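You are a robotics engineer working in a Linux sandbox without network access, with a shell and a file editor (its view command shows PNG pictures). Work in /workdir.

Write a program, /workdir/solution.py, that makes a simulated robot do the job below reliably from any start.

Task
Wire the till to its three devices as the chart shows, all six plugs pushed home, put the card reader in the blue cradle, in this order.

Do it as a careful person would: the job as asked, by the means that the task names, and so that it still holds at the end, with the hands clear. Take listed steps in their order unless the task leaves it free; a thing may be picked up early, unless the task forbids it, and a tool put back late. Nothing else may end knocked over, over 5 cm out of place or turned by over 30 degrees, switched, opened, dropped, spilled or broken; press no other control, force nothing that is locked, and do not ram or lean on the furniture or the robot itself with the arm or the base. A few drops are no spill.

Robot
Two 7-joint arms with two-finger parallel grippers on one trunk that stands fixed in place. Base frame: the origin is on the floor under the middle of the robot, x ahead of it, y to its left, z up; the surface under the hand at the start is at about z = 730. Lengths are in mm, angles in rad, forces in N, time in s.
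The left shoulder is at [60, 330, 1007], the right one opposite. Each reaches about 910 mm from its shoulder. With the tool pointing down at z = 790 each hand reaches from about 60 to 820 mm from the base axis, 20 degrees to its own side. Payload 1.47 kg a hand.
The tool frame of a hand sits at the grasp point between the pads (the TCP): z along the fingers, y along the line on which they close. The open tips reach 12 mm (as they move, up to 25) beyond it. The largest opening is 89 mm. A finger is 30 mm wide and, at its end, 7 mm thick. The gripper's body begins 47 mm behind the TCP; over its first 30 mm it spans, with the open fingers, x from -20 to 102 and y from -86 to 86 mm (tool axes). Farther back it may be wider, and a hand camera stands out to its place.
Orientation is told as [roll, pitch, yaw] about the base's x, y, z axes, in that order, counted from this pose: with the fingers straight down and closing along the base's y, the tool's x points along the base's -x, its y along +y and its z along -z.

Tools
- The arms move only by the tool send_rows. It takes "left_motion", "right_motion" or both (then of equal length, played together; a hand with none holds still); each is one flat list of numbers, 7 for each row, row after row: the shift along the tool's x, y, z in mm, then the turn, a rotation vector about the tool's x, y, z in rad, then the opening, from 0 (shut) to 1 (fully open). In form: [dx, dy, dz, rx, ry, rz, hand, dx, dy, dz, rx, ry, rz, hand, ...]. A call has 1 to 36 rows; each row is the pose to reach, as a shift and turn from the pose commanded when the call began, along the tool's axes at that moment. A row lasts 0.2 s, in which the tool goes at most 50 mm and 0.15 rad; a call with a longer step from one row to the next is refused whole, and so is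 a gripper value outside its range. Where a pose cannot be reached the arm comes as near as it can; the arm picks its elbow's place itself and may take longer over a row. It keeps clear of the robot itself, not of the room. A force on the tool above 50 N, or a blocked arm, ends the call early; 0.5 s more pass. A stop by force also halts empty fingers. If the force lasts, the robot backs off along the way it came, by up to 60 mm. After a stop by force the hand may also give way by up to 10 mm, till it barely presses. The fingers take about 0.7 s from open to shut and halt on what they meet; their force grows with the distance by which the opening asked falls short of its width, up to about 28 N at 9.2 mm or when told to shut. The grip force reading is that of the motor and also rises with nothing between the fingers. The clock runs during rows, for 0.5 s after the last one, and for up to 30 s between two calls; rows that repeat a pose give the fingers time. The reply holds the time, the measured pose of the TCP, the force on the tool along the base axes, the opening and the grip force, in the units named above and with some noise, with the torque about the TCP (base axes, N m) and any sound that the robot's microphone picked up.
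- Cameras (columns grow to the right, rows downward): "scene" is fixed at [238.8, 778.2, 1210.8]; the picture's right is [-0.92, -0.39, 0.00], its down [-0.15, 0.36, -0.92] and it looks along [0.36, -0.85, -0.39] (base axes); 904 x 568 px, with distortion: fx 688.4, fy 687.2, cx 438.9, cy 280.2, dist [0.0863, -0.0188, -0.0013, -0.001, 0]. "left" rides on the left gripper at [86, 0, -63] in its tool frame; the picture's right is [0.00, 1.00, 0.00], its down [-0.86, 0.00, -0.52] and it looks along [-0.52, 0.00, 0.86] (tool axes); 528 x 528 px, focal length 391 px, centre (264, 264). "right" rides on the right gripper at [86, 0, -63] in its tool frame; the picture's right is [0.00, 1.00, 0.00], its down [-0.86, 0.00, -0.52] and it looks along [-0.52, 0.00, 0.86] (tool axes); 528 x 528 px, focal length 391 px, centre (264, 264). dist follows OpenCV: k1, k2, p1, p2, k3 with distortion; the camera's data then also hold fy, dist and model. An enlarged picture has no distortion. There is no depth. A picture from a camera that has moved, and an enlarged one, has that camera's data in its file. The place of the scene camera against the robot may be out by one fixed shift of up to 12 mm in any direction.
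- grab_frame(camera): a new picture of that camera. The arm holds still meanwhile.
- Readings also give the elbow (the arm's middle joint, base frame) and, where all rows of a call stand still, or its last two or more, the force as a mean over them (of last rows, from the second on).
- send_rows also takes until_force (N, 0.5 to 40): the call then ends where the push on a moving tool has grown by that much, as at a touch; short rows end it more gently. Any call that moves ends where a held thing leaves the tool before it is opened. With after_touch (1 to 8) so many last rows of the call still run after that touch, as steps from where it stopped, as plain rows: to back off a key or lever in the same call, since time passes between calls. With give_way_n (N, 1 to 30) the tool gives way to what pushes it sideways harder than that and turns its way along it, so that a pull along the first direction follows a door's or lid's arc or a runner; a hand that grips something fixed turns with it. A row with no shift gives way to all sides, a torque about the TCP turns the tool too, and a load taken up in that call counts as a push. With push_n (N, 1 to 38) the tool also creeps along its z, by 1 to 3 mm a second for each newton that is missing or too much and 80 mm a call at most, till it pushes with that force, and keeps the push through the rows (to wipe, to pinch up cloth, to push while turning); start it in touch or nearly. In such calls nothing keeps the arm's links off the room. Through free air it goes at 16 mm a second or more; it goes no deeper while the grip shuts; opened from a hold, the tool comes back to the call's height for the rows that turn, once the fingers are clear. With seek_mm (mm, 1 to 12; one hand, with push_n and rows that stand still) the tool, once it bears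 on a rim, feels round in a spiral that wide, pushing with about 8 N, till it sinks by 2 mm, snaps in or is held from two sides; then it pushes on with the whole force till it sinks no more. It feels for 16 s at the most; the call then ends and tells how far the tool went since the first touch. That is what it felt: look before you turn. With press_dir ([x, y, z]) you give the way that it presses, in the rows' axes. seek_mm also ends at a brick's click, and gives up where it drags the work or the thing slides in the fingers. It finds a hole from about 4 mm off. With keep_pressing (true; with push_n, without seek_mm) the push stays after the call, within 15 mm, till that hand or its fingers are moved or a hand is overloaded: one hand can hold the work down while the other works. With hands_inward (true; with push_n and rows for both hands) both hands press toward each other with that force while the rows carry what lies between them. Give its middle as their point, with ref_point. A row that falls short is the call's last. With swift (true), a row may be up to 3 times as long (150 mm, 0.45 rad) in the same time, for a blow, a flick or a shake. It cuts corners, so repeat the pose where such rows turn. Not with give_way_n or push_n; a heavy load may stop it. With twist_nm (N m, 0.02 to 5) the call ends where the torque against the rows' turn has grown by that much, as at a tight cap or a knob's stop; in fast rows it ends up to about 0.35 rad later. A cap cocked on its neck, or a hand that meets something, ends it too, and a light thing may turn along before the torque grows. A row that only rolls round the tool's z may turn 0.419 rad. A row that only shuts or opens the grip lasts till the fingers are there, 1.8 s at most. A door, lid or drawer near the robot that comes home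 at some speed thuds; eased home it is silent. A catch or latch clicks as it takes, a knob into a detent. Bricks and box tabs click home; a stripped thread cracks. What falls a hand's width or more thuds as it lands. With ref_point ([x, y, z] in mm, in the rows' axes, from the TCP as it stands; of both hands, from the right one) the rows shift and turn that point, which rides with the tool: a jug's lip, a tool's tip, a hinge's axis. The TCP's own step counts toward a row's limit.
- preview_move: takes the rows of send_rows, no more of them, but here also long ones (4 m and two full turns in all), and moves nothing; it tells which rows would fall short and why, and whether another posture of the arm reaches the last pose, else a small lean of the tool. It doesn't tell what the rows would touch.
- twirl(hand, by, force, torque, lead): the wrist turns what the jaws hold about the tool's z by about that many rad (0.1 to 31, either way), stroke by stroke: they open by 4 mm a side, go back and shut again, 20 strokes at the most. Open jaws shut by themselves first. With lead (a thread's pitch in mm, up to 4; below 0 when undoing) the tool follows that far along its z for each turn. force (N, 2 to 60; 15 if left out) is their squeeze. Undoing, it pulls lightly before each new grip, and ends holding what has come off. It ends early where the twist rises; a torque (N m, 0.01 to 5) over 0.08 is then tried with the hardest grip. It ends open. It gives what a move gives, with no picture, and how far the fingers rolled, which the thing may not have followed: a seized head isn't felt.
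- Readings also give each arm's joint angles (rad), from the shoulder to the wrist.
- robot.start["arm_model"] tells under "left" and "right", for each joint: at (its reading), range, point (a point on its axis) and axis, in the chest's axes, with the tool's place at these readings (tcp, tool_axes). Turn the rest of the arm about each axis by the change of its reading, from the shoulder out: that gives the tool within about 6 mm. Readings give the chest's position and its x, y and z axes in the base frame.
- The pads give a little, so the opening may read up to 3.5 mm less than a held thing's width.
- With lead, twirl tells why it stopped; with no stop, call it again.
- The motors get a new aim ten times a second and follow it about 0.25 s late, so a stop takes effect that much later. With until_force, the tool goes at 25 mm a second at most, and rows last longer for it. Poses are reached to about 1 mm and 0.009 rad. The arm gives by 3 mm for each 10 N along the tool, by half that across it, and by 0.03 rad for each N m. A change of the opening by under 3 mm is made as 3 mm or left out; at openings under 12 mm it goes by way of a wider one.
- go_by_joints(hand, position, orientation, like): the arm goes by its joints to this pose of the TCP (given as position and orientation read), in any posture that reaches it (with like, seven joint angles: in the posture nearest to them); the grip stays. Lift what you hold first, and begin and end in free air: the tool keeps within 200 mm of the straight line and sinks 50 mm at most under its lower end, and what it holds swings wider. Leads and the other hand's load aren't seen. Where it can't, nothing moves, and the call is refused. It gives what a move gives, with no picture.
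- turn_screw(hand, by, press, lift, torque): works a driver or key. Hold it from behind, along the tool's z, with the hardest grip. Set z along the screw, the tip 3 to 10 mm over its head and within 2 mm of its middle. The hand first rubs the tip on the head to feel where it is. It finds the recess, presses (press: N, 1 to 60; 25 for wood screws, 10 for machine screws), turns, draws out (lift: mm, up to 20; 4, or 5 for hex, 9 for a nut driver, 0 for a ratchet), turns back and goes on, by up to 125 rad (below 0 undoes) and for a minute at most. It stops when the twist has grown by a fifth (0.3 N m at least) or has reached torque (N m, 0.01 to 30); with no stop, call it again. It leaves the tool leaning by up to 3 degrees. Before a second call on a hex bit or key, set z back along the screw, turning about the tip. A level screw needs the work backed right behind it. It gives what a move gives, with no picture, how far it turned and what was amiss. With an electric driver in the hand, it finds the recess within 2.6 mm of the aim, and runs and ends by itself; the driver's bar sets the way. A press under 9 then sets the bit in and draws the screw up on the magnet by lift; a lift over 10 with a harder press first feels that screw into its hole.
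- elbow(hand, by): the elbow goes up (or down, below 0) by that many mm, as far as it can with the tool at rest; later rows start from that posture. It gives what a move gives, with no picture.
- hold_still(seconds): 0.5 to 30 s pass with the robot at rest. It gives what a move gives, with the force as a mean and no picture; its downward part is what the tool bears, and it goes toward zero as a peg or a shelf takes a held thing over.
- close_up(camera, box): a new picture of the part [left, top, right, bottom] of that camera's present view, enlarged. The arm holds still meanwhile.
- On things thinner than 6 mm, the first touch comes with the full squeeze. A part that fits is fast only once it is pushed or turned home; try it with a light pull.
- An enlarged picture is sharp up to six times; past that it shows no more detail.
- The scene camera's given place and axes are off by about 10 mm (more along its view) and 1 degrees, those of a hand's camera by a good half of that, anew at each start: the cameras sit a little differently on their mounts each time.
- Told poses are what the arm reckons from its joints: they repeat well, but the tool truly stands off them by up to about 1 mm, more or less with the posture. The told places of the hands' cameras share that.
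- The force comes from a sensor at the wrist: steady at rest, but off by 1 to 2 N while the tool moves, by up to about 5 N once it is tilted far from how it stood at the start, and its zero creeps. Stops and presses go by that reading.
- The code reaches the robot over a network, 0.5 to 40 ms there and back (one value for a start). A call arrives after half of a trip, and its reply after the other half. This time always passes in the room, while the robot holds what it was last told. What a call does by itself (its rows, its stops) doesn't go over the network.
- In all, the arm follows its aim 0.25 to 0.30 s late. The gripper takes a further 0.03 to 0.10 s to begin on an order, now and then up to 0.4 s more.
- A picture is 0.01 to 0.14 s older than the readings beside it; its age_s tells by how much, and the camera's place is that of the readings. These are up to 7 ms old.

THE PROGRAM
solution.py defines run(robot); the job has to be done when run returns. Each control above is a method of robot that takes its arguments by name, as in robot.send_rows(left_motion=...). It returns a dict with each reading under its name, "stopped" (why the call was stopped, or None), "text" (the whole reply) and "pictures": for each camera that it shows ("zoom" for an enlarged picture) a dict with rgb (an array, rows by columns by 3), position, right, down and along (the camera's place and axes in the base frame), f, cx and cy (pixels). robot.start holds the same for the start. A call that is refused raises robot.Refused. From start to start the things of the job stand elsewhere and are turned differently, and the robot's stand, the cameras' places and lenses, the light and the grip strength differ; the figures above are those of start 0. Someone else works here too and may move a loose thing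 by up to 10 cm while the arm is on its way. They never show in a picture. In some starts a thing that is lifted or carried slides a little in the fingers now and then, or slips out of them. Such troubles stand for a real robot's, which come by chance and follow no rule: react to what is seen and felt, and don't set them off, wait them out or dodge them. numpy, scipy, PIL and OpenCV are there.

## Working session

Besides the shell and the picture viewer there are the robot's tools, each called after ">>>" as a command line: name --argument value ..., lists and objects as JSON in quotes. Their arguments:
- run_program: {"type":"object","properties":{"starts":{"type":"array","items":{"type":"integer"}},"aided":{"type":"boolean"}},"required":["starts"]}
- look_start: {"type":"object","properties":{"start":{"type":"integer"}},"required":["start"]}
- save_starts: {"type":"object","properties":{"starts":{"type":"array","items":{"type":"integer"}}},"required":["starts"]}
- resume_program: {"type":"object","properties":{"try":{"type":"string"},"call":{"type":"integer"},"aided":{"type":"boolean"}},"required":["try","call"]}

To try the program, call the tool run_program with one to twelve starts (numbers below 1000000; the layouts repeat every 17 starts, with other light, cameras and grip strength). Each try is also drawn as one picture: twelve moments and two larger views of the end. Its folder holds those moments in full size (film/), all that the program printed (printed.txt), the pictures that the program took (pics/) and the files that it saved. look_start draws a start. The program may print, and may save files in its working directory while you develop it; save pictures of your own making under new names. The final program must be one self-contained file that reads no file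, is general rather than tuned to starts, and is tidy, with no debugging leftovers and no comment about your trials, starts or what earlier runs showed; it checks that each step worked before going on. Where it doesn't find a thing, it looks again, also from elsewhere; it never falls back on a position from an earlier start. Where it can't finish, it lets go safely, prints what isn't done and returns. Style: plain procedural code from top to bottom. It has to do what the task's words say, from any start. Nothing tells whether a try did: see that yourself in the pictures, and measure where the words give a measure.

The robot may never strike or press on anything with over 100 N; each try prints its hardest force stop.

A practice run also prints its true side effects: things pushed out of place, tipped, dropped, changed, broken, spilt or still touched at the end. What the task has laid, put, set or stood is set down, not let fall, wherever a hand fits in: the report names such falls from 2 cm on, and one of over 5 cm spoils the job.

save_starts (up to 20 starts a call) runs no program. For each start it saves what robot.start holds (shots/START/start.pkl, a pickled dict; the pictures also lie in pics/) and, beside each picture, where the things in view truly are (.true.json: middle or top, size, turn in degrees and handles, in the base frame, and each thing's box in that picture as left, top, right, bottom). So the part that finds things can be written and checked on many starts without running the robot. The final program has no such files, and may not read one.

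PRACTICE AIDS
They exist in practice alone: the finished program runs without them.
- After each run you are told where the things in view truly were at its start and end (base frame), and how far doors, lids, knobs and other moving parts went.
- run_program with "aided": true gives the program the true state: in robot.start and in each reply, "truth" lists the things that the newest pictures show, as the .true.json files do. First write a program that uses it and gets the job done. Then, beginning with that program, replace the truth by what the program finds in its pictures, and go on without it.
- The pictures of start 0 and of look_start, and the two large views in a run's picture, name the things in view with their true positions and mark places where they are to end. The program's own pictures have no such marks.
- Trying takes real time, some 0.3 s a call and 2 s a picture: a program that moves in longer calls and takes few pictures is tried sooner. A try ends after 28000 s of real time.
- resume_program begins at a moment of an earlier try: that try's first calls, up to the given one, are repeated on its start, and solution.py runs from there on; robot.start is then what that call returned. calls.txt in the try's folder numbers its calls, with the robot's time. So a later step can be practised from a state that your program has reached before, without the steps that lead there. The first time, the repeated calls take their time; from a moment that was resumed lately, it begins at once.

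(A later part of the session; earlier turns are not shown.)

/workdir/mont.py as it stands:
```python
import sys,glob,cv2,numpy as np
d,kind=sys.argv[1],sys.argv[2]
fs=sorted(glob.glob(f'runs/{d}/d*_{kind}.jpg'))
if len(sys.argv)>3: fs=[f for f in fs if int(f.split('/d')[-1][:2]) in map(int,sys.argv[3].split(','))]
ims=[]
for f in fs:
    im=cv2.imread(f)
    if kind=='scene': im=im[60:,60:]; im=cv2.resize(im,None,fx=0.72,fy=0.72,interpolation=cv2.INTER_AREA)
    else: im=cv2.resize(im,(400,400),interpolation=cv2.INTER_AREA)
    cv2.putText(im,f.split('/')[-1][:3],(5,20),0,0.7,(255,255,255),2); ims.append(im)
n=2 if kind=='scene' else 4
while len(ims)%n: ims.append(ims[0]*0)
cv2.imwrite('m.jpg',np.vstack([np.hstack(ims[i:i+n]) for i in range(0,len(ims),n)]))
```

View /workdir/m.jpg

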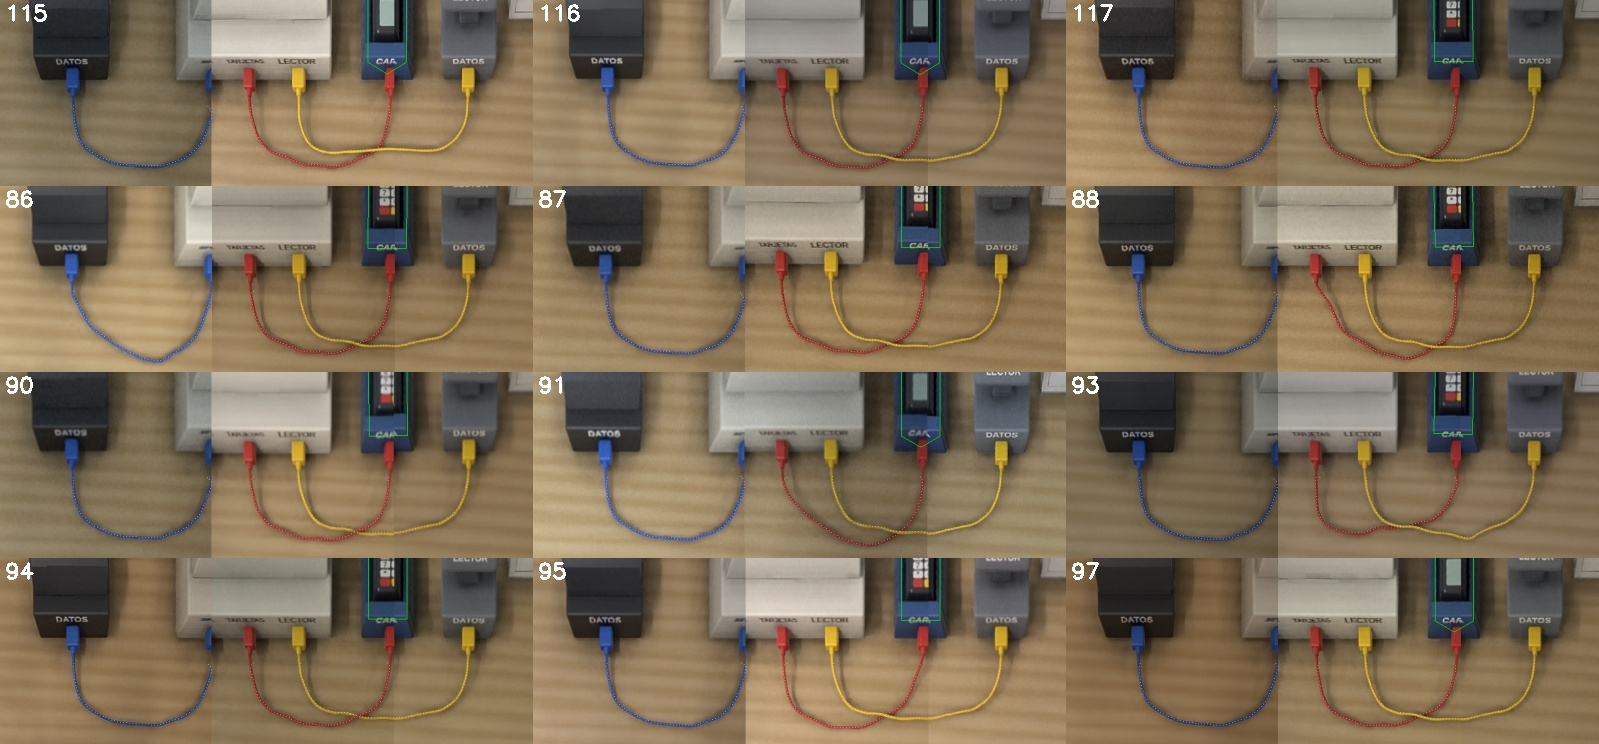

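```bash
cd /workdir && grep -nE "^DO|^SCENE|series|  plan |RESULT False|heard: pop|covering" runs/020_start86/log.txt | cut -c1-200 | head -90; python mont.py 020_start86 scene 1,2,3,4,10,11,12,13,14,15,16,19
```

```text
36:  covering {}
37:SCENE 3 [('b', -207, 204, 7, -30, 1.95), ('b', -117, 361, 7, -30, 1.56), ('r', -37, -118, 7, -8, 1.92), ('r', -63, -296, 7, -7, 1.93), ('y', 19, 183, 7, -17, 1.94), ('y', -47, -27, 7, -16, 1.94)]
39:  series 7.69 B2 Y1(-106,183)~ Y2(-100,60) R1 R2 Y2(-190,-150) Y1 B1 Y2 set()
40:  plan plan_insert ('blue', 'till') [-15.  75.  24.] right [-7.    1.2   0.17  0.  ] 7.69 0.06
41:DO insert_plug blue ('blue', 'till') right [-7.    1.2   0.17  0.  ] [449. 154. 735.]  call 50
135:  covering {'y<b': 3.3}
136:SCENE 3 [('b', -116, 343, 9, 48, 1.9), ('r', -38, -118, 10, -7, 1.92), ('r', -63, -296, 9, -7, 1.92), ('y', 19, 184, 9, -17, 1.94), ('y', -48, -29, 9, -16, 1.94)]
138:  series 10.77 B1(-100,360) Y1(-166,184)~ Y2(-145,30) R1 R2 Y2(-190,-150) Y1 Y2 B1 {(2, 0)}
139:  plan plan_shift ('blue', 'printer') [-100.  360.    8.] left [-7.    1.2   0.17  0.  ] 10.77 0.25
140:DO shift_plug blue ('blue', 'printer') left [-7.    1.2   0.17  0.  ] [539. 294. 738.] [555. 311. 736.] call 118
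172:  covering {'y<b': 4.0}
173:SCENE 3 [('b', -103, 360, 9, 38, 1.87), ('r', -37, -118, 9, -7, 1.91), ('r', -62, -296, 9, -6, 1.92), ('y', 19, 184, 9, -17, 1.99), ('y', -47, -28, 9, -16, 1.95)]
175:  series 11.75 B1(-100,360) Y1(-166,184)~ Y2(-145,30) R1 R2 Y2(-190,-150) Y1 B1 Y2 {(2, 0)}
176:  plan plan_shift ('blue', 'printer') [-100.  360.    8.] left [-7.    1.2   0.17  0.  ] 11.75 0.3
177:DO shift_plug blue ('blue', 'printer') left [-7.    1.2   0.17  0.  ] [551. 310. 737.] [555. 311. 736.] call 151
211:  covering {'y<b': 2.4}
212:SCENE 3 [('b', -103, 359, 9, 35, 1.78), ('r', -37, -118, 9, -7, 1.93), ('r', -62, -296, 9, -7, 1.92), ('y', 19, 184, 9, -17, 1.95), ('y', -47, -28, 9, -15, 1.94)]
214:  series 12.75 B1(-100,360) Y1(-166,184)~ Y2(-145,30) R1 R2 Y2(-190,-150) Y1 B1 Y2 {(2, 0)}
215:  plan plan_shift ('blue', 'printer') [-100.  360.    8.] left [-7.    1.2   0.17  0.  ] 12.75 0.3
216:DO shift_plug blue ('blue', 'printer') left [-7.    1.2   0.17  0.  ] [552. 310. 737.] [555. 311. 736.] call 186
250:  covering {'y<b': 3.0}
251:SCENE 3 [('b', -100, 358, 9, 34, 1.86), ('r', -37, -118, 9, -7, 1.93), ('r', -62, -296, 9, -7, 1.92), ('y', 19, 184, 9, -17, 1.94), ('y', -47, -28, 9, -16, 1.94)]
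253:  series 13.75 B1(-100,360) Y1(-166,184)~ Y2(-145,30) R1 R2 Y2(-190,-150) Y1 B1 Y2 {(2, 0)}
254:  plan plan_shift ('blue', 'printer') [-100.  360.    8.] left [-7.    1.2   0.17  0.  ] 13.75 0.3
255:DO shift_plug blue ('blue', 'printer') left [-7.    1.2   0.17  0.  ] [554. 309. 737.] [555. 311. 736.] call 221
289:  covering {'y<b': 4.5}
290:SCENE 3 [('b', -102, 360, 9, 33, 1.88), ('r', -37, -118, 9, -7, 1.93), ('r', -62, -296, 9, -7, 1.92), ('y', 20, 184, 9, -17, 1.94), ('y', -47, -28, 9, -16, 1.94)]
292:  series 14.8 B1(-100,360) Y1(-165,184)~ Y2(-145,30) R1 R2 Y2(-190,-150) Y1 B1 Y2 {(2, 0)}
293:  plan plan_shift ('blue', 'printer') [-100.  360.    8.] left [-7.    1.2   0.17  0.  ] 14.8 0.3
294:DO shift_plug blue ('blue', 'printer') left [-7.    1.2   0.17  0.  ] [553. 310. 737.] [555. 311. 736.] call 256
328:  covering {'y<b': 5.0}
329:SCENE 3 [('b', -99, 358, 9, 32, 1.9), ('r', -37, -118, 9, -7, 1.93), ('r', -63, -297, 9, -7, 1.91), ('y', 20, 184, 9, -17, 1.94), ('y', -47, -28, 9, -15, 1.94)]
331:  series 15.94 B1(-100,360) R2 Y1(-165,184)~ Y2(-190,-240) R1 Y1 Y2 B1 {(2, 0)}
332:  plan plan_shift ('blue', 'printer') [-100.  360.    8.] left [-7.    1.2   0.17  0.  ] 15.94 0.3
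333:DO shift_plug blue ('blue', 'printer') left [-7.    1.2   0.17  0.  ] [556. 308. 737.] [555. 311. 736.] call 291
367:  covering {'y<b': 2.8}
368:SCENE 3 [('b', -99, 359, 9, 32, 1.9), ('r', -37, -118, 9, -8, 1.93), ('r', -62, -296, 9, -7, 1.92), ('y', 19, 184, 9, -17, 1.94), ('y', -47, -28, 9, -16, 1.94)]
370:  series 16.89 R2 B1(-100,360) Y1(-166,184)~ Y2(-190,-240) R1 Y1 B1 Y2 {(2, 0)}
371:  plan plan_shift ('blue', 'printer') [-100.  360.    8.] left [-7.    1.2   0.17  0.  ] 16.89 0.3
372:DO shift_plug blue ('blue', 'printer') left [-7.    1.2   0.17  0.  ] [556. 310. 737.] [555. 311. 736.] call 326
406:  covering {'y<b': 2.8}
407:SCENE 3 [('b', -100, 359, 9, 32, 1.91), ('r', -36, -118, 9, -7, 1.92), ('r', -62, -296, 9, -7, 1.91), ('y', -47, -28, 9, -16, 1.94), ('y', 19, 184, 9, -17, 1.89)]
409:  series 19.67 B1(-145,360) R2 Y1(-166,184)~ Y2(-190,-240) R1 Y1 Y2 B1 {(2, 0)}
410:  plan plan_shift ('blue', 'printer') [-145.  360.    8.] left [-7.    1.2   0.17  0.  ] 19.67 0.31
411:DO shift_plug blue ('blue', 'printer') left [-7.    1.2   0.17  0.  ] [555. 309. 737.] [510. 311. 736.] call 361
445:  covering {'y<b': 2.6}
446:SCENE 3 [('b', -146, 358, 9, 35, 1.8), ('r', -37, -119, 9, -7, 1.92), ('r', -62, -296, 9, -7, 1.92), ('y', 19, 184, 9, -17, 1.95), ('y', -47, -28, 9, -16, 1.94)]
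448:  series 18.95 B1(-100,360) R2 Y1(-166,184)~ Y2(-190,-240) R1 Y1 B1 Y2 {(2, 0)}
449:  plan plan_shift ('blue', 'printer') [-100.  360.    8.] left [-7.    1.2   0.17  0.  ] 18.95 0.3
450:DO shift_plug blue ('blue', 'printer') left [-7.    1.2   0.17  0.  ] [508. 308. 737.] [555. 311. 736.] call 396
484:  covering {'y<b': 4.9}
485:SCENE 3 [('b', -100, 358, 9, 22, 1.87), ('r', -37, -119, 9, -7, 1.93), ('r', -62, -296, 9, -7, 1.93), ('y', 19, 184, 9, -17, 1.94), ('y', -47, -28, 9, -15, 1.94)]
487:  series 20.07 R2 Y1(-166,184)~ Y2(-190,-240) R1 Y1 B1 Y2 {(2, 0)}
488:  plan plan_insert ('red', 'cradle') [ -14. -215.   24.] right [-7.    1.2   0.17  0.  ] 20.07 0.56
489:DO insert_plug red ('red', 'cradle') right [-7.    1.2   0.17  0.  ] [ 592. -346.  737.]  call 431
577:  covering {'y<b': 3.3}
578:SCENE 3 [('b', -99, 358, 9, 22, 1.92), ('r', -37, -116, 9, -24, 1.93), ('y', 19, 184, 9, -17, 1.94), ('y', -47, -29, 9, -16, 1.79)]
580:  series 18.85 Y1(-166,184)~ Y2(-190,-210) R1 Y1 Y2 B1 {(2, 0)}
581:  plan plan_pull ('yellow', 'till') [-166.  184.    9.] left [0.  0.3 0.  0. ] 18.85 0.99
582:DO pull_plug yellow ('yellow', 'till') left [0.  0.3 0.  0. ] [674. 134. 737.] [489. 134. 737.] call 495
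612:  covering {'y<b': 3.9}
613:SCENE 3 [('b', -210, 258, 9, 24, 1.84), ('r', -37, -116, 8, -24, 1.91), ('y', -164, 187, 8, -16, 1.93), ('y', -59, -16, 8, -12, 1.94)]
615:  series 11.76 Y1(-190,180) B1 Y2(-190,-210) R1 Y1 Y2 {(2, 0)}
616:  plan plan_shift ('yellow', 'till') [-190.  150.    8.] right [-7.    1.2   0.17  0.  ] 10.5 0.01
617:DO shift_plug yellow ('yellow', 'till') right [-7.    1.2   0.17  0.  ] [490. 138. 736.] [464. 101. 736.] call 526
650:  covering {'b<y': 4.2, 'y<b': 5.4}
651:SCENE 3 [('b', -246, 220, 10, 31, 1.93), ('r', -37, -116, 10, -24, 1.93), ('y', -188, 153, 9, -3, 1.95), ('y', -63, -15, 10, 4, 1.84)]
653:  series 7.27 B1 Y2(-190,-210) R1 Y1 Y2 {(2, 0)}
654:  plan plan_insert ('blue', 'printer') [-13. 290.  24.] left [-7.    1.2   0.17  0.  ] 7.27 0.22
655:DO insert_plug blue ('blue', 'printer') left [-7.    1.2   0.17  0.  ] [408. 170. 738.]  call 559
745:  covering {}
746:SCENE 3 [('r', -36, -116, 9, -24, 1.92), ('y', -63, -14, 9, 10, 1.95), ('y', -135, 187, 9, 6, 1.82)]
748:  series 6.5 Y1(-190,120) Y2(-190,-210) R1 Y1 Y2 set()
749:  plan plan_shift ('yellow', 'till') [-190.  120.    8.] right [0.  5.7 0.  0. ] 6.5 1.0
750:DO shift_plug yellow ('yellow', 'till') right [0.  5.7 0.  0. ] [518. 137. 737.] [464.  71. 736.] call 623
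766:   939 r send [502.2, 110.7, 834.2] [-0.009, 0.049, 0.056] F[0.2, -0.9, 0.2] w37.1 j3,7 0.052,-2.416   ['heard: pop']
767:RESULT False
793:  covering {}
794:SCENE 3 [('b', -42, 269, 9, -8, 1.88), ('r', -36, -116, 9, -24, 1.93), ('y', -63, -15, 9, 11, 1.95), ('y', -146, 156, 8, -2, 1.72)]
796:DO insert_plug blue ('blue', 'till') right [-7.   17.7   0.17  0.  ] [638.  25. 754.]  call 670
861:  covering {'y<b': 20.0}
862:SCENE 3 [('b', -43, 269, 9, -8, 1.89), ('r', -36, -115, 9, -24, 1.92), ('y', -63, -14, 9, 11, 1.95), ('y', -146, 156, 9, -2, 1.71)]
864:DO insert_plug red ('red', 'cradle') right [-7.   17.7   0.17  0.  ] [ 638. -265.  754.]  call 719
919:  covering {'y<b': 20.0}
920:SCENE 3 [('b', -42, 269, 9, -8, 1.91), ('r', -36, -115, 9, -24, 1.93), ('y', -63, -14, 9, 11, 1.95), ('y', -146, 156, 9, -2, 1.66)]
922:  series 6.77 Y1(-204,126)~ B1 Y2(-190,-210) R1 Y1 Y2 {(2, 0)}
923:  plan plan_pull ('yellow', 'till') [-204.  126.    9.] left [0.  0.3 0.  0. ] 6.77 2.25
924:  plan plan_pull ('yellow', 'till') [-183.  102.    9.] left [0.  0.3 0.  0. ] 7.18 0.25
925:DO pull_plug yellow ('yellow', 'till') left [0.  0.3 0.  0. ] [507. 106. 737.] [471.  53. 737.] call 764
955:  covering {'y<b': 20.0}
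```

View /workdir/m.jpg

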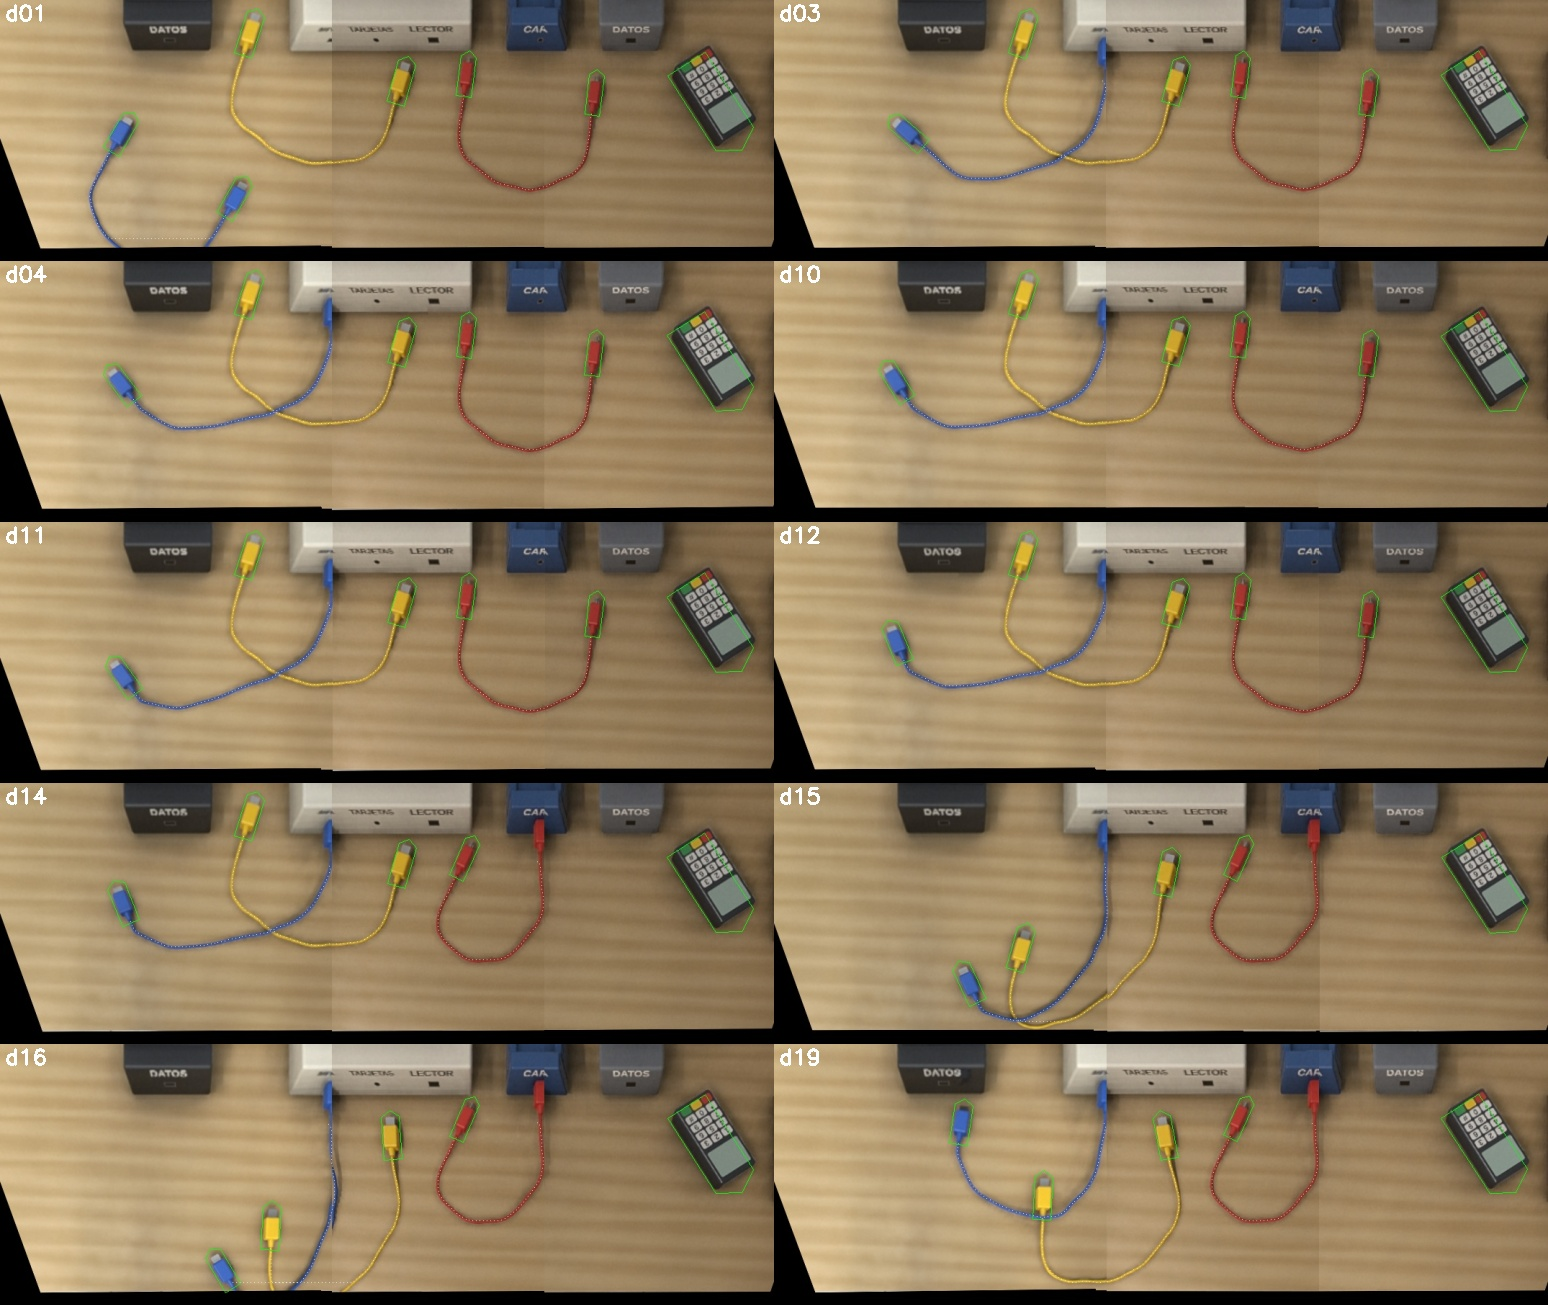

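```bash
cd /workdir && sed -n 750,767p runs/020_start86/log.txt | cut -c1-200; for s in 88 93 94 115; do echo == $s; grep -nE "^DO|^SCENE|series|RESULT False|saved d.*scene" runs/020_start$s/log.txt | sed 's/  saved \(d[0-9]*\)_scene.*/\1/' | cut -c1-170 | awk '/d[0-9]+$/{d=$0; sub(/.*:/,"",d); next} /series/{print d, $0; next} /DO/||/RESULT/{print}' | cut -c1-150; done
```

```text
DO shift_plug yellow ('yellow', 'till') right [0.  5.7 0.  0. ] [518. 137. 737.] [464.  71. 736.] call 623
   918 r go_b [465.9, 136.9, 956.0] [-0.003, -0.002, 0.108] F[-0.1, -0.9, 0.1] w88.7 j3,7 0.031,-2.384   
   920 r send [518.0, 137.5, 849.0] [0.0, 0.003, 0.11] F[0.2, -0.7, 0.1] w88.7 j3,7 0.04,-2.442   
  reaim [11.2 -0.3  4. ] 0.442 0.44
  reaim [ 6.1 -0.8  2.7] 0.221 0.44
   923 r send [538.9, 137.9, 826.2] [0.005, 0.218, 0.108] F[-0.2, -0.9, 0.2] w36.7 j3,7 0.093,-2.517   
   924 r send [531.3, 137.2, 796.9] [-0.005, 0.224, 0.105] F[-0.1, -0.7, -0.1] w36.7 j3,7 0.094,-2.513   
   926 r send [526.6, 136.6, 769.8] [0.005, 0.218, 0.108] F[-0.1, -0.8, 0.1] w36.7 j3,7 0.101,-2.519 {'until_force': 4.0}  
   927 r send [525.0, 136.2, 762.8] [-0.007, 0.225, 0.096] F[0.2, -1.0, 0.2] w36.7 j3,7 0.099,-2.506 {'until_force': 4.0}  
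   928 r send [525.1, 136.3, 763.0] [-0.005, 0.225, 0.096] F[0.4, -0.8, 0.6] w19.0 j3,7 0.099,-2.506   
  width 19.0
   930 r send [524.4, 135.8, 794.7] [-0.005, 0.225, 0.096] F[0.4, -1.0, -0.4] w19.0 j3,7 0.106,-2.498 {'until_force': 5.5}  
   932 r send [500.4, 110.1, 795.2] [-0.007, 0.042, 0.058] F[2.8, -0.3, -0.5] w19.0 j3,7 0.026,-2.424 {'until_force': 5.5} stopped in row 2 (right hand): the force on the tool changed by as much as wa
   935 r send [499.5, 109.7, 766.0] [-0.009, 0.047, 0.056] F[2.6, -0.4, 0.3] w19.0 j3,7 0.037,-2.423 {'until_force': 4.0} stopped in row 7 (right hand): the force on the tool changed by as much as was
   936 r send [498.9, 111.0, 766.1] [-0.007, 0.046, 0.056] F[2.2, 0.4, 0.5] w36.7 j3,7 0.037,-2.419   
   937 r send [499.7, 110.5, 785.9] [-0.007, 0.047, 0.056] F[1.3, -0.1, 0.0] w36.7 j3,7 0.04,-2.419 {'until_force': 8.0}  
   939 r send [502.2, 110.7, 834.2] [-0.009, 0.049, 0.056] F[0.2, -0.9, 0.2] w37.1 j3,7 0.052,-2.416   ['heard: pop']
RESULT False
== 88
d01 39:  series 4.99 R1(-90,-145)~ Y2(-190,-90) R1 Y2(-190,-210) R2 Y1 B2 B1 Y2 set()
42:DO insert_plug blue ('blue', 'printer') left [-7.    1.2   0.17  0.  ] [656. 374. 736.]  call 50
d03 132:  series 5.54 R1(-91,-145)~ Y2(-190,-90) R1 Y2(-190,-210) R2 Y1 Y2 B2 set()
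135:DO shift_plug blue ('blue', 'till') left [-7.    1.2   0.17  0.  ] [688. 193. 737.] [516. 149. 736.] call 114
d04 173:  series 5.16 R1(-91,-145)~ Y2(-190,-90) R1 Y2(-190,-210) R2 Y1 Y2 B2 set()
176:DO shift_plug yellow ('yellow', 'till') right [-7.    1.2   0.17  0.  ] [614. 124. 738.] [606.  89. 736.] call 150
d05 211:  series 4.3 R1(-91,-145)~ Y2(-190,-90) R1 Y2(-190,-210) R2 Y1 Y2 B2 set()
213:DO pull_plug red ('red', 'till') left [0.  0.3 0.  0. ] [ 755. -145.  738.] [ 650. -145.  738.] call 183
d06 245:  series 6.78 R1(-115,-37)~ R2 Y2(-182,-200)~ R1 Y1 B2 Y2 set()
247:DO pull_plug red ('red', 'till') left [0.  0.3 0.  0. ] [ 652. -128.  737.] [590. -37. 737.] call 214
d07 281:  series 10.8 R2 R1(-190,-120) Y2 Y1 R1 B2 {(2, 1)}
283:DO insert_plug red ('red', 'cradle') right [-7.    1.2   0.17  0.  ] [ 522. -196.  737.]  call 247
d09 369:  series 8.86 R1(-163,-124)~ Y2(-190,-30) R1 Y2(-190,-210) Y1 Y2 B2 set()
371:DO pull_plug red ('red', 'till') left [0.  0.3 0.  0. ] [582. -94. 738.] [ 543. -124.  738.] call 308
d10 404:  series 8.06 Y2(-190,-30) R1(-100,-60) R1 Y2(-190,-210) Y1 Y2 B2 set()
406:DO shift_plug yellow ('yellow', 'scanner') left [-7.    1.2   0.17  0.  ] [628. -76. 737.] [515. -31. 736.] call 339
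d11 444:  series 5.06 R1 Y2(-190,-210) Y1 Y2 B2(-190,150) B2 set()
446:DO insert_plug red ('red', 'till') left [-7.    1.2   0.17  0.  ] [536. -95. 738.]  call 374
d13 543:  series 5.66 Y2(-190,-210) Y1 Y2 B2(-190,150) B2 {(2, 0)}
545:DO shift_plug yellow ('yellow', 'scanner') right [-7.    1.2   0.17  0.  ] [516. -31. 737.] [ 515. -211.  736.] call 441
d14 582:  series 0.06 Y1 Y2 B2 set()
584:DO insert_plug yellow ('yellow', 'till') right [-7.    1.2   0.17  0.  ] [593.  77. 738.]  call 474
d16 686:  series 0.0 Y2 B2 {(1, 2)}
689:DO insert_plug yellow ('yellow', 'scanner') right [-7.    1.2   0.17  0.  ] [ 517. -213.  738.]  call 543
d18 790:  series 0.0 B2 {(1, 2)}
792:DO insert_plug blue ('blue', 'till') right [-7.    1.2   0.17  0.  ] [520. 147. 738.]  call 611
888:DO cradle_reader   right [ 0.   11.5   0.17  0.  ] [ 655. -433.  742.]  call 676
== 93
39:DO shift_reader   right [ 0.  11.5  0.   0. ] [ 546. -369.  742.] [ 475. -450.  744.] call 50
d02 74:  series 9.04 Y2(-190,-180) R1 R2 Y1 Y2 B1 B2 {(2, 1)}
77:DO shift_plug yellow ('yellow', 'scanner') left [-7.    1.2   0.17  0.  ] [ 522. -112.  737.] [ 465. -130.  737.] call 85
d03 111:  series 5.61 Y1(-190,0) Y2(-145,-270) B1 R1 R2 B2 Y1 Y2 {(1, 2)}
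113:DO shift_plug yellow ('yellow', 'till') right [-7.    1.2   0.17  0.  ] [565. 103. 738.] [465.  50. 737.] call 118
d04 147:  series 3.65 Y2(-190,-300) R1 R2 B1 Y1 B2 Y2 {(1, 2)}
149:DO shift_plug yellow ('yellow', 'scanner') left [-7.    1.2   0.17  0.  ] [ 484. -139.  738.] [ 465. -250.  737.] call 151
d05 182:  series 0.99 R1 R2 B1 Y1 B2 Y2 {(2, 1)}
185:DO insert_plug red ('red', 'till') left [-7.    1.2   0.17  0.  ] [457. -30. 738.]  call 183
d07 276:  series 6.46 Y2(-193,-262)~ R2(-152,-216)~ R2 Y1 B1 B2 Y2 {(1, 2)}
279:DO insert_plug blue ('blue', 'printer') left [-7.    1.2   0.17  0.  ] [533. 448. 738.]  call 248
d09 373:  series 5.47 Y2(-193,-262)~ R2(-151,-216)~ R2 Y1 B2 Y2 {(1, 2)}
375:DO insert_plug blue ('blue', 'till') left [-7.    1.2   0.17  0.  ] [537. 264. 737.]  call 314
d11 468:  series 5.46 Y2(-192,-263)~ R2(-151,-216)~ R2 Y1 Y2 {(1, 2)}
470:DO pull_plug yellow ('yellow', 'scanner') right [0.  0.3 0.  0. ] [ 537. -185.  738.] [ 499. -199.  738.] call 379
d12 504:  series 6.73 Y2(-210,-245)~ R2(-164,-210)~ R2 Y1 Y2 {(1, 2)}
506:DO insert_plug yellow ('yellow', 'till') left [-7.    1.2   0.17  0.  ] [475.  58. 737.]  call 410
d14 608:  series 8.34 Y2(-131,-152)~ R2(-209,-205)~ Y2 R2 {(1, 2)}
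610:DO pull_plug yellow ('yellow', 'scanner') right [0.  0.3 0.  0. ] [ 507. -181.  738.] [ 522. -102.  738.] call 478
d15 645:  series 9.83 Y2(-210,-189)~ R2(-157,-137)~ R2 Y2 {(1, 2)}
647:DO pull_plug yellow ('yellow', 'scanner') left [0.  0.3 0.  0. ] [ 494. -131.  737.] [522. -25. 737.] call 509
d16 682:  series 9.64 Y2(-190,-180) R2 Y2 {(1, 2)}
684:DO shift_plug yellow ('yellow', 'scanner') right [0.   5.2  0.12 0.  ] [447. -54. 738.] [ 464. -130.  737.] call 540
d17 719:  series 1.9 Y2 R2 set()
721:DO insert_plug yellow ('yellow', 'scanner') right [-7.    1.2   0.17  0.  ] [ 469. -132.  738.]  call 571
d19 824:  series 6.51 R2(-190,-180) R2 {(1, 2)}
826:DO shift_plug red ('red', 'cradle') right [-7.    1.2   0.17  0.  ] [ 500. -268.  738.] [ 464. -130.  737.] call 640
d20 867:  series 6.64 R2(-190,-180) R2 {(1, 2)}
869:DO shift_plug red ('red', 'cradle') right [-7.    1.2   0.17  0.  ] [ 475. -198.  738.] [ 464. -130.  737.] call 675
d21 910:  series 7.48 R2 {(1, 2)}
912:DO insert_plug red ('red', 'cradle') right [-7.    1.2   0.17  0.  ] [ 472. -187.  738.]  call 710
1012:DO cradle_reader   right [ 0.   11.5   0.17  0.  ] [ 475. -452.  743.]  call 777
1031:RESULT False
1051:DO cradle_reader   right [ 0.  11.5  0.   0. ] [ 478. -441.  743.]  call 810
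== 94
d01 39:  series 4.05 Y1 R1(-190,-30) B2 R2(-190,-300) Y2 R2 B1 R1 {(2, 1)}
42:DO insert_plug yellow ('yellow', 'till') left [-7.    1.2   0.17  0.  ] [537. 166. 737.]  call 50
d03 139:  series 2.99 R1(-145,-30) B2 R2(-190,-300) Y2 R2 R1 B1 {(2, 1)}
142:DO shift_plug red ('red', 'till') right [-7.    1.2   0.17  0.  ] [506.  37. 738.] [510. 120. 737.] call 117
d04 177:  series 1.17 B2 R2(-190,-300) Y2 R2 R1 B1 set()
180:DO shift_plug red ('red', 'cradle') right [-7.    1.2   0.17  0.  ] [ 505. -139.  737.] [ 465. -150.  737.] call 150
d05 217:  series 2.01 Y2 B2 R2 B1 R1(-145,-30) R1 set()
220:DO insert_plug yellow ('yellow', 'scanner') right [-7.    1.2   0.17  0.  ] [543. -55. 737.]  call 185
d07 318:  series 0.0 B2 R2 R1 B1 set()
321:DO insert_plug red ('red', 'cradle') left [-7.    1.2   0.17  0.  ] [ 469. -150.  738.]  call 253
d09 412:  series 0.0 B2 R1 B1 {(2, 1)}
415:DO insert_plug red ('red', 'till') left [-7.    1.2   0.17  0.  ] [508. 111. 737.]  call 316
d11 513:  series 0.0 B2 B1 {(2, 1)}
515:DO insert_plug blue ('blue', 'till') left [-7.    1.2   0.33  0.  ] [661. 316. 737.]  call 383
531:RESULT False
d12 549:  series 0.0 B2 B1 {(2, 1)}
552:DO insert_plug blue ('blue', 'printer') left [-7.    1.2   0.17  0.  ] [590. 482. 737.]  call 413
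d14 642:  series 0.0 B2 {(2, 1)}
644:DO insert_plug blue ('blue', 'till') left [-7.    1.2   0.33  0.  ] [662. 316. 738.]  call 476
660:RESULT False
d15 679:  series 0.0 B2 {(2, 1)}
682:DO pull_plug blue ('blue', 'till') left [0.  0.3 0.  0. ] [661. 316. 738.] [581. 316. 738.] call 506
d16 720:  series 0.0 B2 {(2, 1)}
722:DO insert_plug blue ('blue', 'till') left [-7.    1.2   0.17  0.  ] [584. 311. 737.]  call 539
818:DO cradle_reader   right [ 0.   11.5   0.17  0.  ] [ 483. -304.  742.]  call 604
== 115
39:DO shift_reader   right [ 0.  11.5  0.   1. ] [ 611. -277.  742.] [ 600. -320.  744.] call 50
52:RESULT False
d02 66:  series 8.45 B1 R1(-190,-60) R2 Y1 R1 Y2(-67,-144)~ Y2 B2 {(2, 1)}
69:DO shift_plug red ('red', 'till') left [-7.    1.2   0.17  0.  ] [578.  28. 737.] [515.  90. 738.] call 77
d03 103:  series 5.97 B1 R2 Y1 R1 Y2(-67,-143)~ B2 Y2 set()
106:DO insert_plug red ('red', 'cradle') right [-7.    1.2   0.17  0.  ] [ 622. -115.  738.]  call 110
d05 197:  series 8.41 Y1(-100,-90) R1 Y2(-82,-144)~ Y2 B1 Y1 B2 set()
200:DO shift_plug yellow ('yellow', 'till') left [-7.    1.2   0.17  0.  ] [646. 202. 738.] [605.  60. 738.] call 174
d06 236:  series 9.94 Y2(-67,-144)~ B2 Y2 Y1 R1(-190,-60) B1 R1 set()
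238:DO insert_plug blue ('blue', 'printer') left [-7.    1.2   0.17  0.  ] [622. 409. 738.]  call 208
d08 330:  series 9.85 B2 Y2(-66,-144)~ Y2 Y1 R1(-190,-60) R1 set()
332:DO insert_plug blue ('blue', 'till') left [-7.    1.2   0.17  0.  ] [563. 239. 738.]  call 273
d10 425:  series 10.06 Y2(-66,-144)~ Y2 Y1 R1(-190,-60) R1 set()
427:DO pull_plug yellow ('yellow', 'scanner') right [0.  0.3 0.  0. ] [748.   6. 738.] [638.   6. 738.] call 338
442:RESULT False
d11 459:  series 11.06 Y2(-69,-144)~ Y2 Y1 R1(-190,-60) R1 set()
461:DO pull_plug yellow ('yellow', 'scanner') left [0.  0.3 0.  0. ] [746.   6. 741.] [636.   6. 741.] call 367
d12 495:  series 4.55 Y2 Y1 R1(-190,-60) R1 set()
497:DO insert_plug yellow ('yellow', 'scanner') right [-7.    1.2   0.17  0.  ] [646. -17. 738.]  call 398
d14 594:  series 1.26 Y1 R1 {(1, 2)}
596:DO insert_plug yellow ('yellow', 'till') left [-7.    1.2   0.17  0.  ] [610.  51. 738.]  call 464
d16 697:  series 0.98 R1 {(1, 2)}
699:DO insert_plug red ('red', 'till') left [-7.    1.2   0.17  0.  ] [488.  86. 738.]  call 531
797:DO cradle_reader   right [ 0.   11.5   0.48  1.  ] [ 535. -272.  742.]  call 597
814:RESULT False
834:DO cradle_reader   right [ 0.   11.5   0.48  1.  ] [ 536. -271.  742.]  call 626
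```

```bash
cd /workdir && cat t20.py | head -40; echo ------; cat tlib.py | head -60; cat mont.py
```

```text
import glob,re,numpy as np
for d in sorted(glob.glob('runs/01[012]_start*')):
    T={'left':[],'right':[]};A={'left':[],'right':[]};h=None
    for l in open(d+'/log.txt'):
        if l.startswith('DO'): h='left' if ' left ' in l else 'right'; plug='insert' in l or 'shift_plug' in l; ajar='17.7' in l
        elif l.startswith('  touch True'): T[h].append(float(l.split()[-1]))
        elif l.startswith('  reaim') and plug and not ajar: A[h].append([float(x) for x in re.search(r'\[(.*)\]',l)[1].split()][:2])
    print(d[5:], *[f"| {k[0]} {np.median(T[k]) if T[k] else 0:.1f} ({len(T[k])}) aim {np.round(np.median(A[k],axis=0),1) if A[k] else ''} {np.round(np.abs(A[k]).max(),1) if A[k] else ''}" for k in T])
------
import pickle,glob,time,sys
for f in sorted(glob.glob('/workdir/src/[a-y]_*.py')): exec(open(f).read())
def load(d): return pickle.load(open(d+'/log.pkl','rb'))
def setup(L,pre='far'):
    state['camera_fix']={}
    for l in L: l['v']=as_view(l['hand'],l['pic'])
    for h in SIDE: state['camera_fix'][h]=calibrate_camera([l['v'] for l in L if l['name']==pre+h])
def truth(L,name): return [t for t in L[-1]['r']['truth'] if t['name']==name]
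def rect(v,o,a,b,na,nb,s,grid=10,gam=.7):
    A,B=np.meshgrid(np.arange(-na,na,s),np.arange(-nb,nb,s))
    im=sample(v['rgb'],pixels(v,np.array(o,float)+A[...,None]*np.array(a)+B[...,None]*np.array(b))); im=(255*(im/255)**gam).astype('u1')
    if grid:
        for g in np.arange(-(na//grid)*grid,na,grid):
            u=int(round((g+na)/s)); im[::6,u]=(0,255,0); cv2.putText(im,'%g'%g,(u,10),0,.35,(255,0,255))
        for g in np.arange(-(nb//grid)*grid,nb,grid):
            u=int(round((g+nb)/s)); im[u,::6]=(0,255,0); cv2.putText(im,'%g'%g,(0,u),0,.35,(255,0,255))
    return im
def save(ims,n,name='v/a.png'):
    ims=list(ims)
    while len(ims)%n: ims.append(ims[0]*0)
    cv2.imwrite(name,np.vstack([np.hstack(ims[i:i+n]) for i in range(0,len(ims),n)]).astype('u1')[:,:,::-1])
import json
def pic(path):
    d=json.load(open(path[:-4]+'.json')); d['rgb']=cv2.imread(path)[:,:,::-1].copy(); return d
def runviews(d,hand): return [as_view(hand,pic(f)) for f in sorted(glob.glob(f'/workdir/runs/{d}/pics/*_{hand}.png'))[1:5]]
def restore(d,n,kind):
    D=pickle.load(open(glob.glob(f'/workdir/runs/{d}/d{n:02d}_{kind}.pkl')[0],'rb')); state.clear(); state.update(D['state']); state['reply']=D['reply']
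    for v in D['views']: v['rgb']=v['rgb'].astype('f4'); v['grey']=v['rgb'].mean(2); v['redness']=v['rgb'][...,0]-v['rgb'][...,1]
    class R: start=pickle.load(open('/workdir/shots/0/start.pkl','rb'))
    state['robot']=R; state.setdefault('series',[]); state.setdefault('stowed',False)
    return D
def first(s):
    d=sorted(glob.glob(f'/workdir/runs/00[789]_start{s}'))[0].split('/')[-1]
    D=restore(d,1,'scene'); state.update(ajar={},snapped=set(),shifts=[])
    if s==6: state['camera_fix']['right']=np.array([5.5,4.2,14,-1.3,-5.2,-9])
    return D
import sys,glob,cv2,numpy as np
d,kind=sys.argv[1],sys.argv[2]
fs=sorted(glob.glob(f'runs/{d}/d*_{kind}.jpg'))
if len(sys.argv)>3: fs=[f for f in fs if int(f.split('/d')[-1][:2]) in map(int,sys.argv[3].split(','))]
ims=[]
for f in fs:
    im=cv2.imread(f)
    if kind=='scene': im=im[60:,60:]; im=cv2.resize(im,None,fx=0.72,fy=0.72,interpolation=cv2.INTER_AREA)
    else: im=cv2.resize(im,(400,400),interpolation=cv2.INTER_AREA)
    cv2.putText(im,f.split('/')[-1][:3],(5,20),0,0.7,(255,255,255),2); ims.append(im)
n=2 if kind=='scene' else 4
while len(ims)%n: ims.append(ims[0]*0)
cv2.imwrite('m.jpg',np.vstack([np.hstack(ims[i:i+n]) for i in range(0,len(ims),n)]))
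```

```bash
cd /workdir && python mont.py 020_start93 scene 2,3,4,5,7,12,14,15,16,17,19,21 && cp m.jpg m1.jpg; python mont.py 020_start88 scene 1,5,6,7,9,10; sed -n 515,531p runs/020_start94/log.txt | cut -c1-190;  sed -n 427,442p runs/020_start115/log.txt | cut -c1-190
```

```text
DO insert_plug blue ('blue', 'till') left [-7.    1.2   0.33  0.  ] [661. 316. 737.]  call 383
   486 r go_b [320.7, -519.7, 1059.6] [0.0, -0.001, -1.03] F[-0.1, 0.1, 0.1] w88.8 j3,7 -0.18,-2.642   
   487 r send [319.8, -520.1, 1060.7] [0.0, -0.001, -1.03] F[0.1, 0.0, 0.0] w88.8 j3,7 -0.182,-2.642   
   490 l go_b [564.5, 301.2, 954.9] [0.005, -0.33, 0.381] F[-0.1, -0.6, 0.3] w88.8 j3,7 0.042,-2.487   
   491 l send [621.3, 298.1, 846.1] [-0.005, -0.326, 0.372] F[-0.2, -0.7, 0.3] w88.8 j3,7 -0.028,-2.428   
  reaim [ 0.  -0.3  0. ] 0.032 0.0
   494 l send [628.2, 300.9, 821.7] [-0.002, -0.335, 0.417] F[-0.2, -0.4, 0.0] w36.7 j3,7 -0.065,-2.337   
   495 l send [638.1, 306.2, 792.3] [0.0, -0.328, 0.408] F[-0.3, -0.2, 0.3] w36.7 j3,7 -0.063,-2.346   
   497 l send [644.7, 309.9, 766.6] [-0.002, -0.328, 0.408] F[-0.2, -0.4, 0.4] w36.7 j3,7 -0.073,-2.334 {'until_force': 4.0}  
   498 l send [648.0, 310.8, 765.0] [0.005, -0.33, 0.414] F[-1.1, 0.2, 1.4] w36.4 j3,7 -0.084,-2.32 {'until_force': 4.0}  
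   499 l send [647.8, 310.8, 764.8] [0.004, -0.33, 0.414] F[-0.7, -0.2, 0.1] w36.4 j3,7 -0.082,-2.32 {'until_force': 3.0} stopped in row 3 (left hand): the force on the tool changed by as mu
  touch True 737.4
   500 l send [647.0, 310.3, 767.2] [0.005, -0.332, 0.414] F[-0.2, -0.4, 0.1] w36.7 j3,7 -0.082,-2.32   
   500 l send [647.1, 310.4, 767.1] [0.005, -0.332, 0.414] F[-0.1, -0.3, 0.1] w36.7 j3,7 -0.082,-2.32   
   502 l send [641.8, 307.0, 785.6] [0.005, -0.332, 0.414] F[-0.1, -0.5, 0.1] w36.7 j3,7 -0.07,-2.321 {'until_force': 8.0}  
   503 l send [626.5, 301.0, 832.4] [0.005, -0.332, 0.414] F[-0.1, -0.4, 0.0] w36.7 j3,7 -0.038,-2.339   
RESULT False
DO pull_plug yellow ('yellow', 'scanner') right [0.  0.3 0.  0. ] [748.   6. 738.] [638.   6. 738.] call 338
   453 r go_b [562.0, -51.0, 956.2] [-0.005, 0.001, -0.299] F[-0.4, -0.5, -0.2] w88.9 j3,7 0.012,-2.332   
   454 r send [617.6, -50.7, 845.0] [0.002, 0.0, -0.297] F[-0.6, -0.1, 0.0] w88.9 j3,7 0.019,-2.372   
  reaim [0.4 0.4 0. ] 0.0 0.0
   457 r send [617.4, -50.6, 820.3] [0.004, -0.002, -0.297] F[-0.4, -0.3, 0.1] w23.6 j3,7 0.024,-2.372   
   458 r send [618.1, -50.8, 790.4] [-0.002, 0.003, -0.297] F[-0.5, -0.2, 0.1] w23.6 j3,7 -0.007,-2.384   
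   460 r send [617.8, -49.5, 762.8] [-0.002, 0.002, -0.297] F[-0.3, -0.3, 0.8] w23.6 j3,7 -0.002,-2.381 {'until_force': 4.0}  
   460 r send [617.7, -51.1, 760.2] [0.005, -0.004, -0.288] F[0.0, 0.1, 1.4] w23.6 j3,7 0.002,-2.391 {'until_force': 4.0}  
   462 r send [618.2, -51.0, 758.5] [0.004, -0.006, -0.288] F[-0.6, 0.0, 2.3] w23.6 j3,7 0.002,-2.388 {'until_force': 3.0} stopped in row 5 (right hand): the force on the tool changed by as 
  touch True 733.6
   463 r send [617.8, -51.7, 759.4] [0.005, -0.004, -0.288] F[0.0, 0.3, 1.2] w23.6 j3,7 0.003,-2.389   
   464 r send [617.8, -51.8, 759.3] [0.004, -0.003, -0.291] F[-0.3, -0.1, 0.3] w0.0 j3,7 0.003,-2.386   
   465 r send [617.8, -51.7, 759.4] [0.004, -0.003, -0.291] F[-0.4, 0.1, 0.2] w23.9 j3,7 0.003,-2.386   
   466 r send [617.4, -52.0, 779.1] [0.005, -0.003, -0.291] F[-0.5, -0.1, -0.3] w23.9 j3,7 0.007,-2.384 {'until_force': 8.0}  
   467 r send [617.3, -51.6, 828.1] [0.004, -0.003, -0.291] F[-0.3, -0.2, 0.0] w23.9 j3,7 0.016,-2.379   
RESULT False
```

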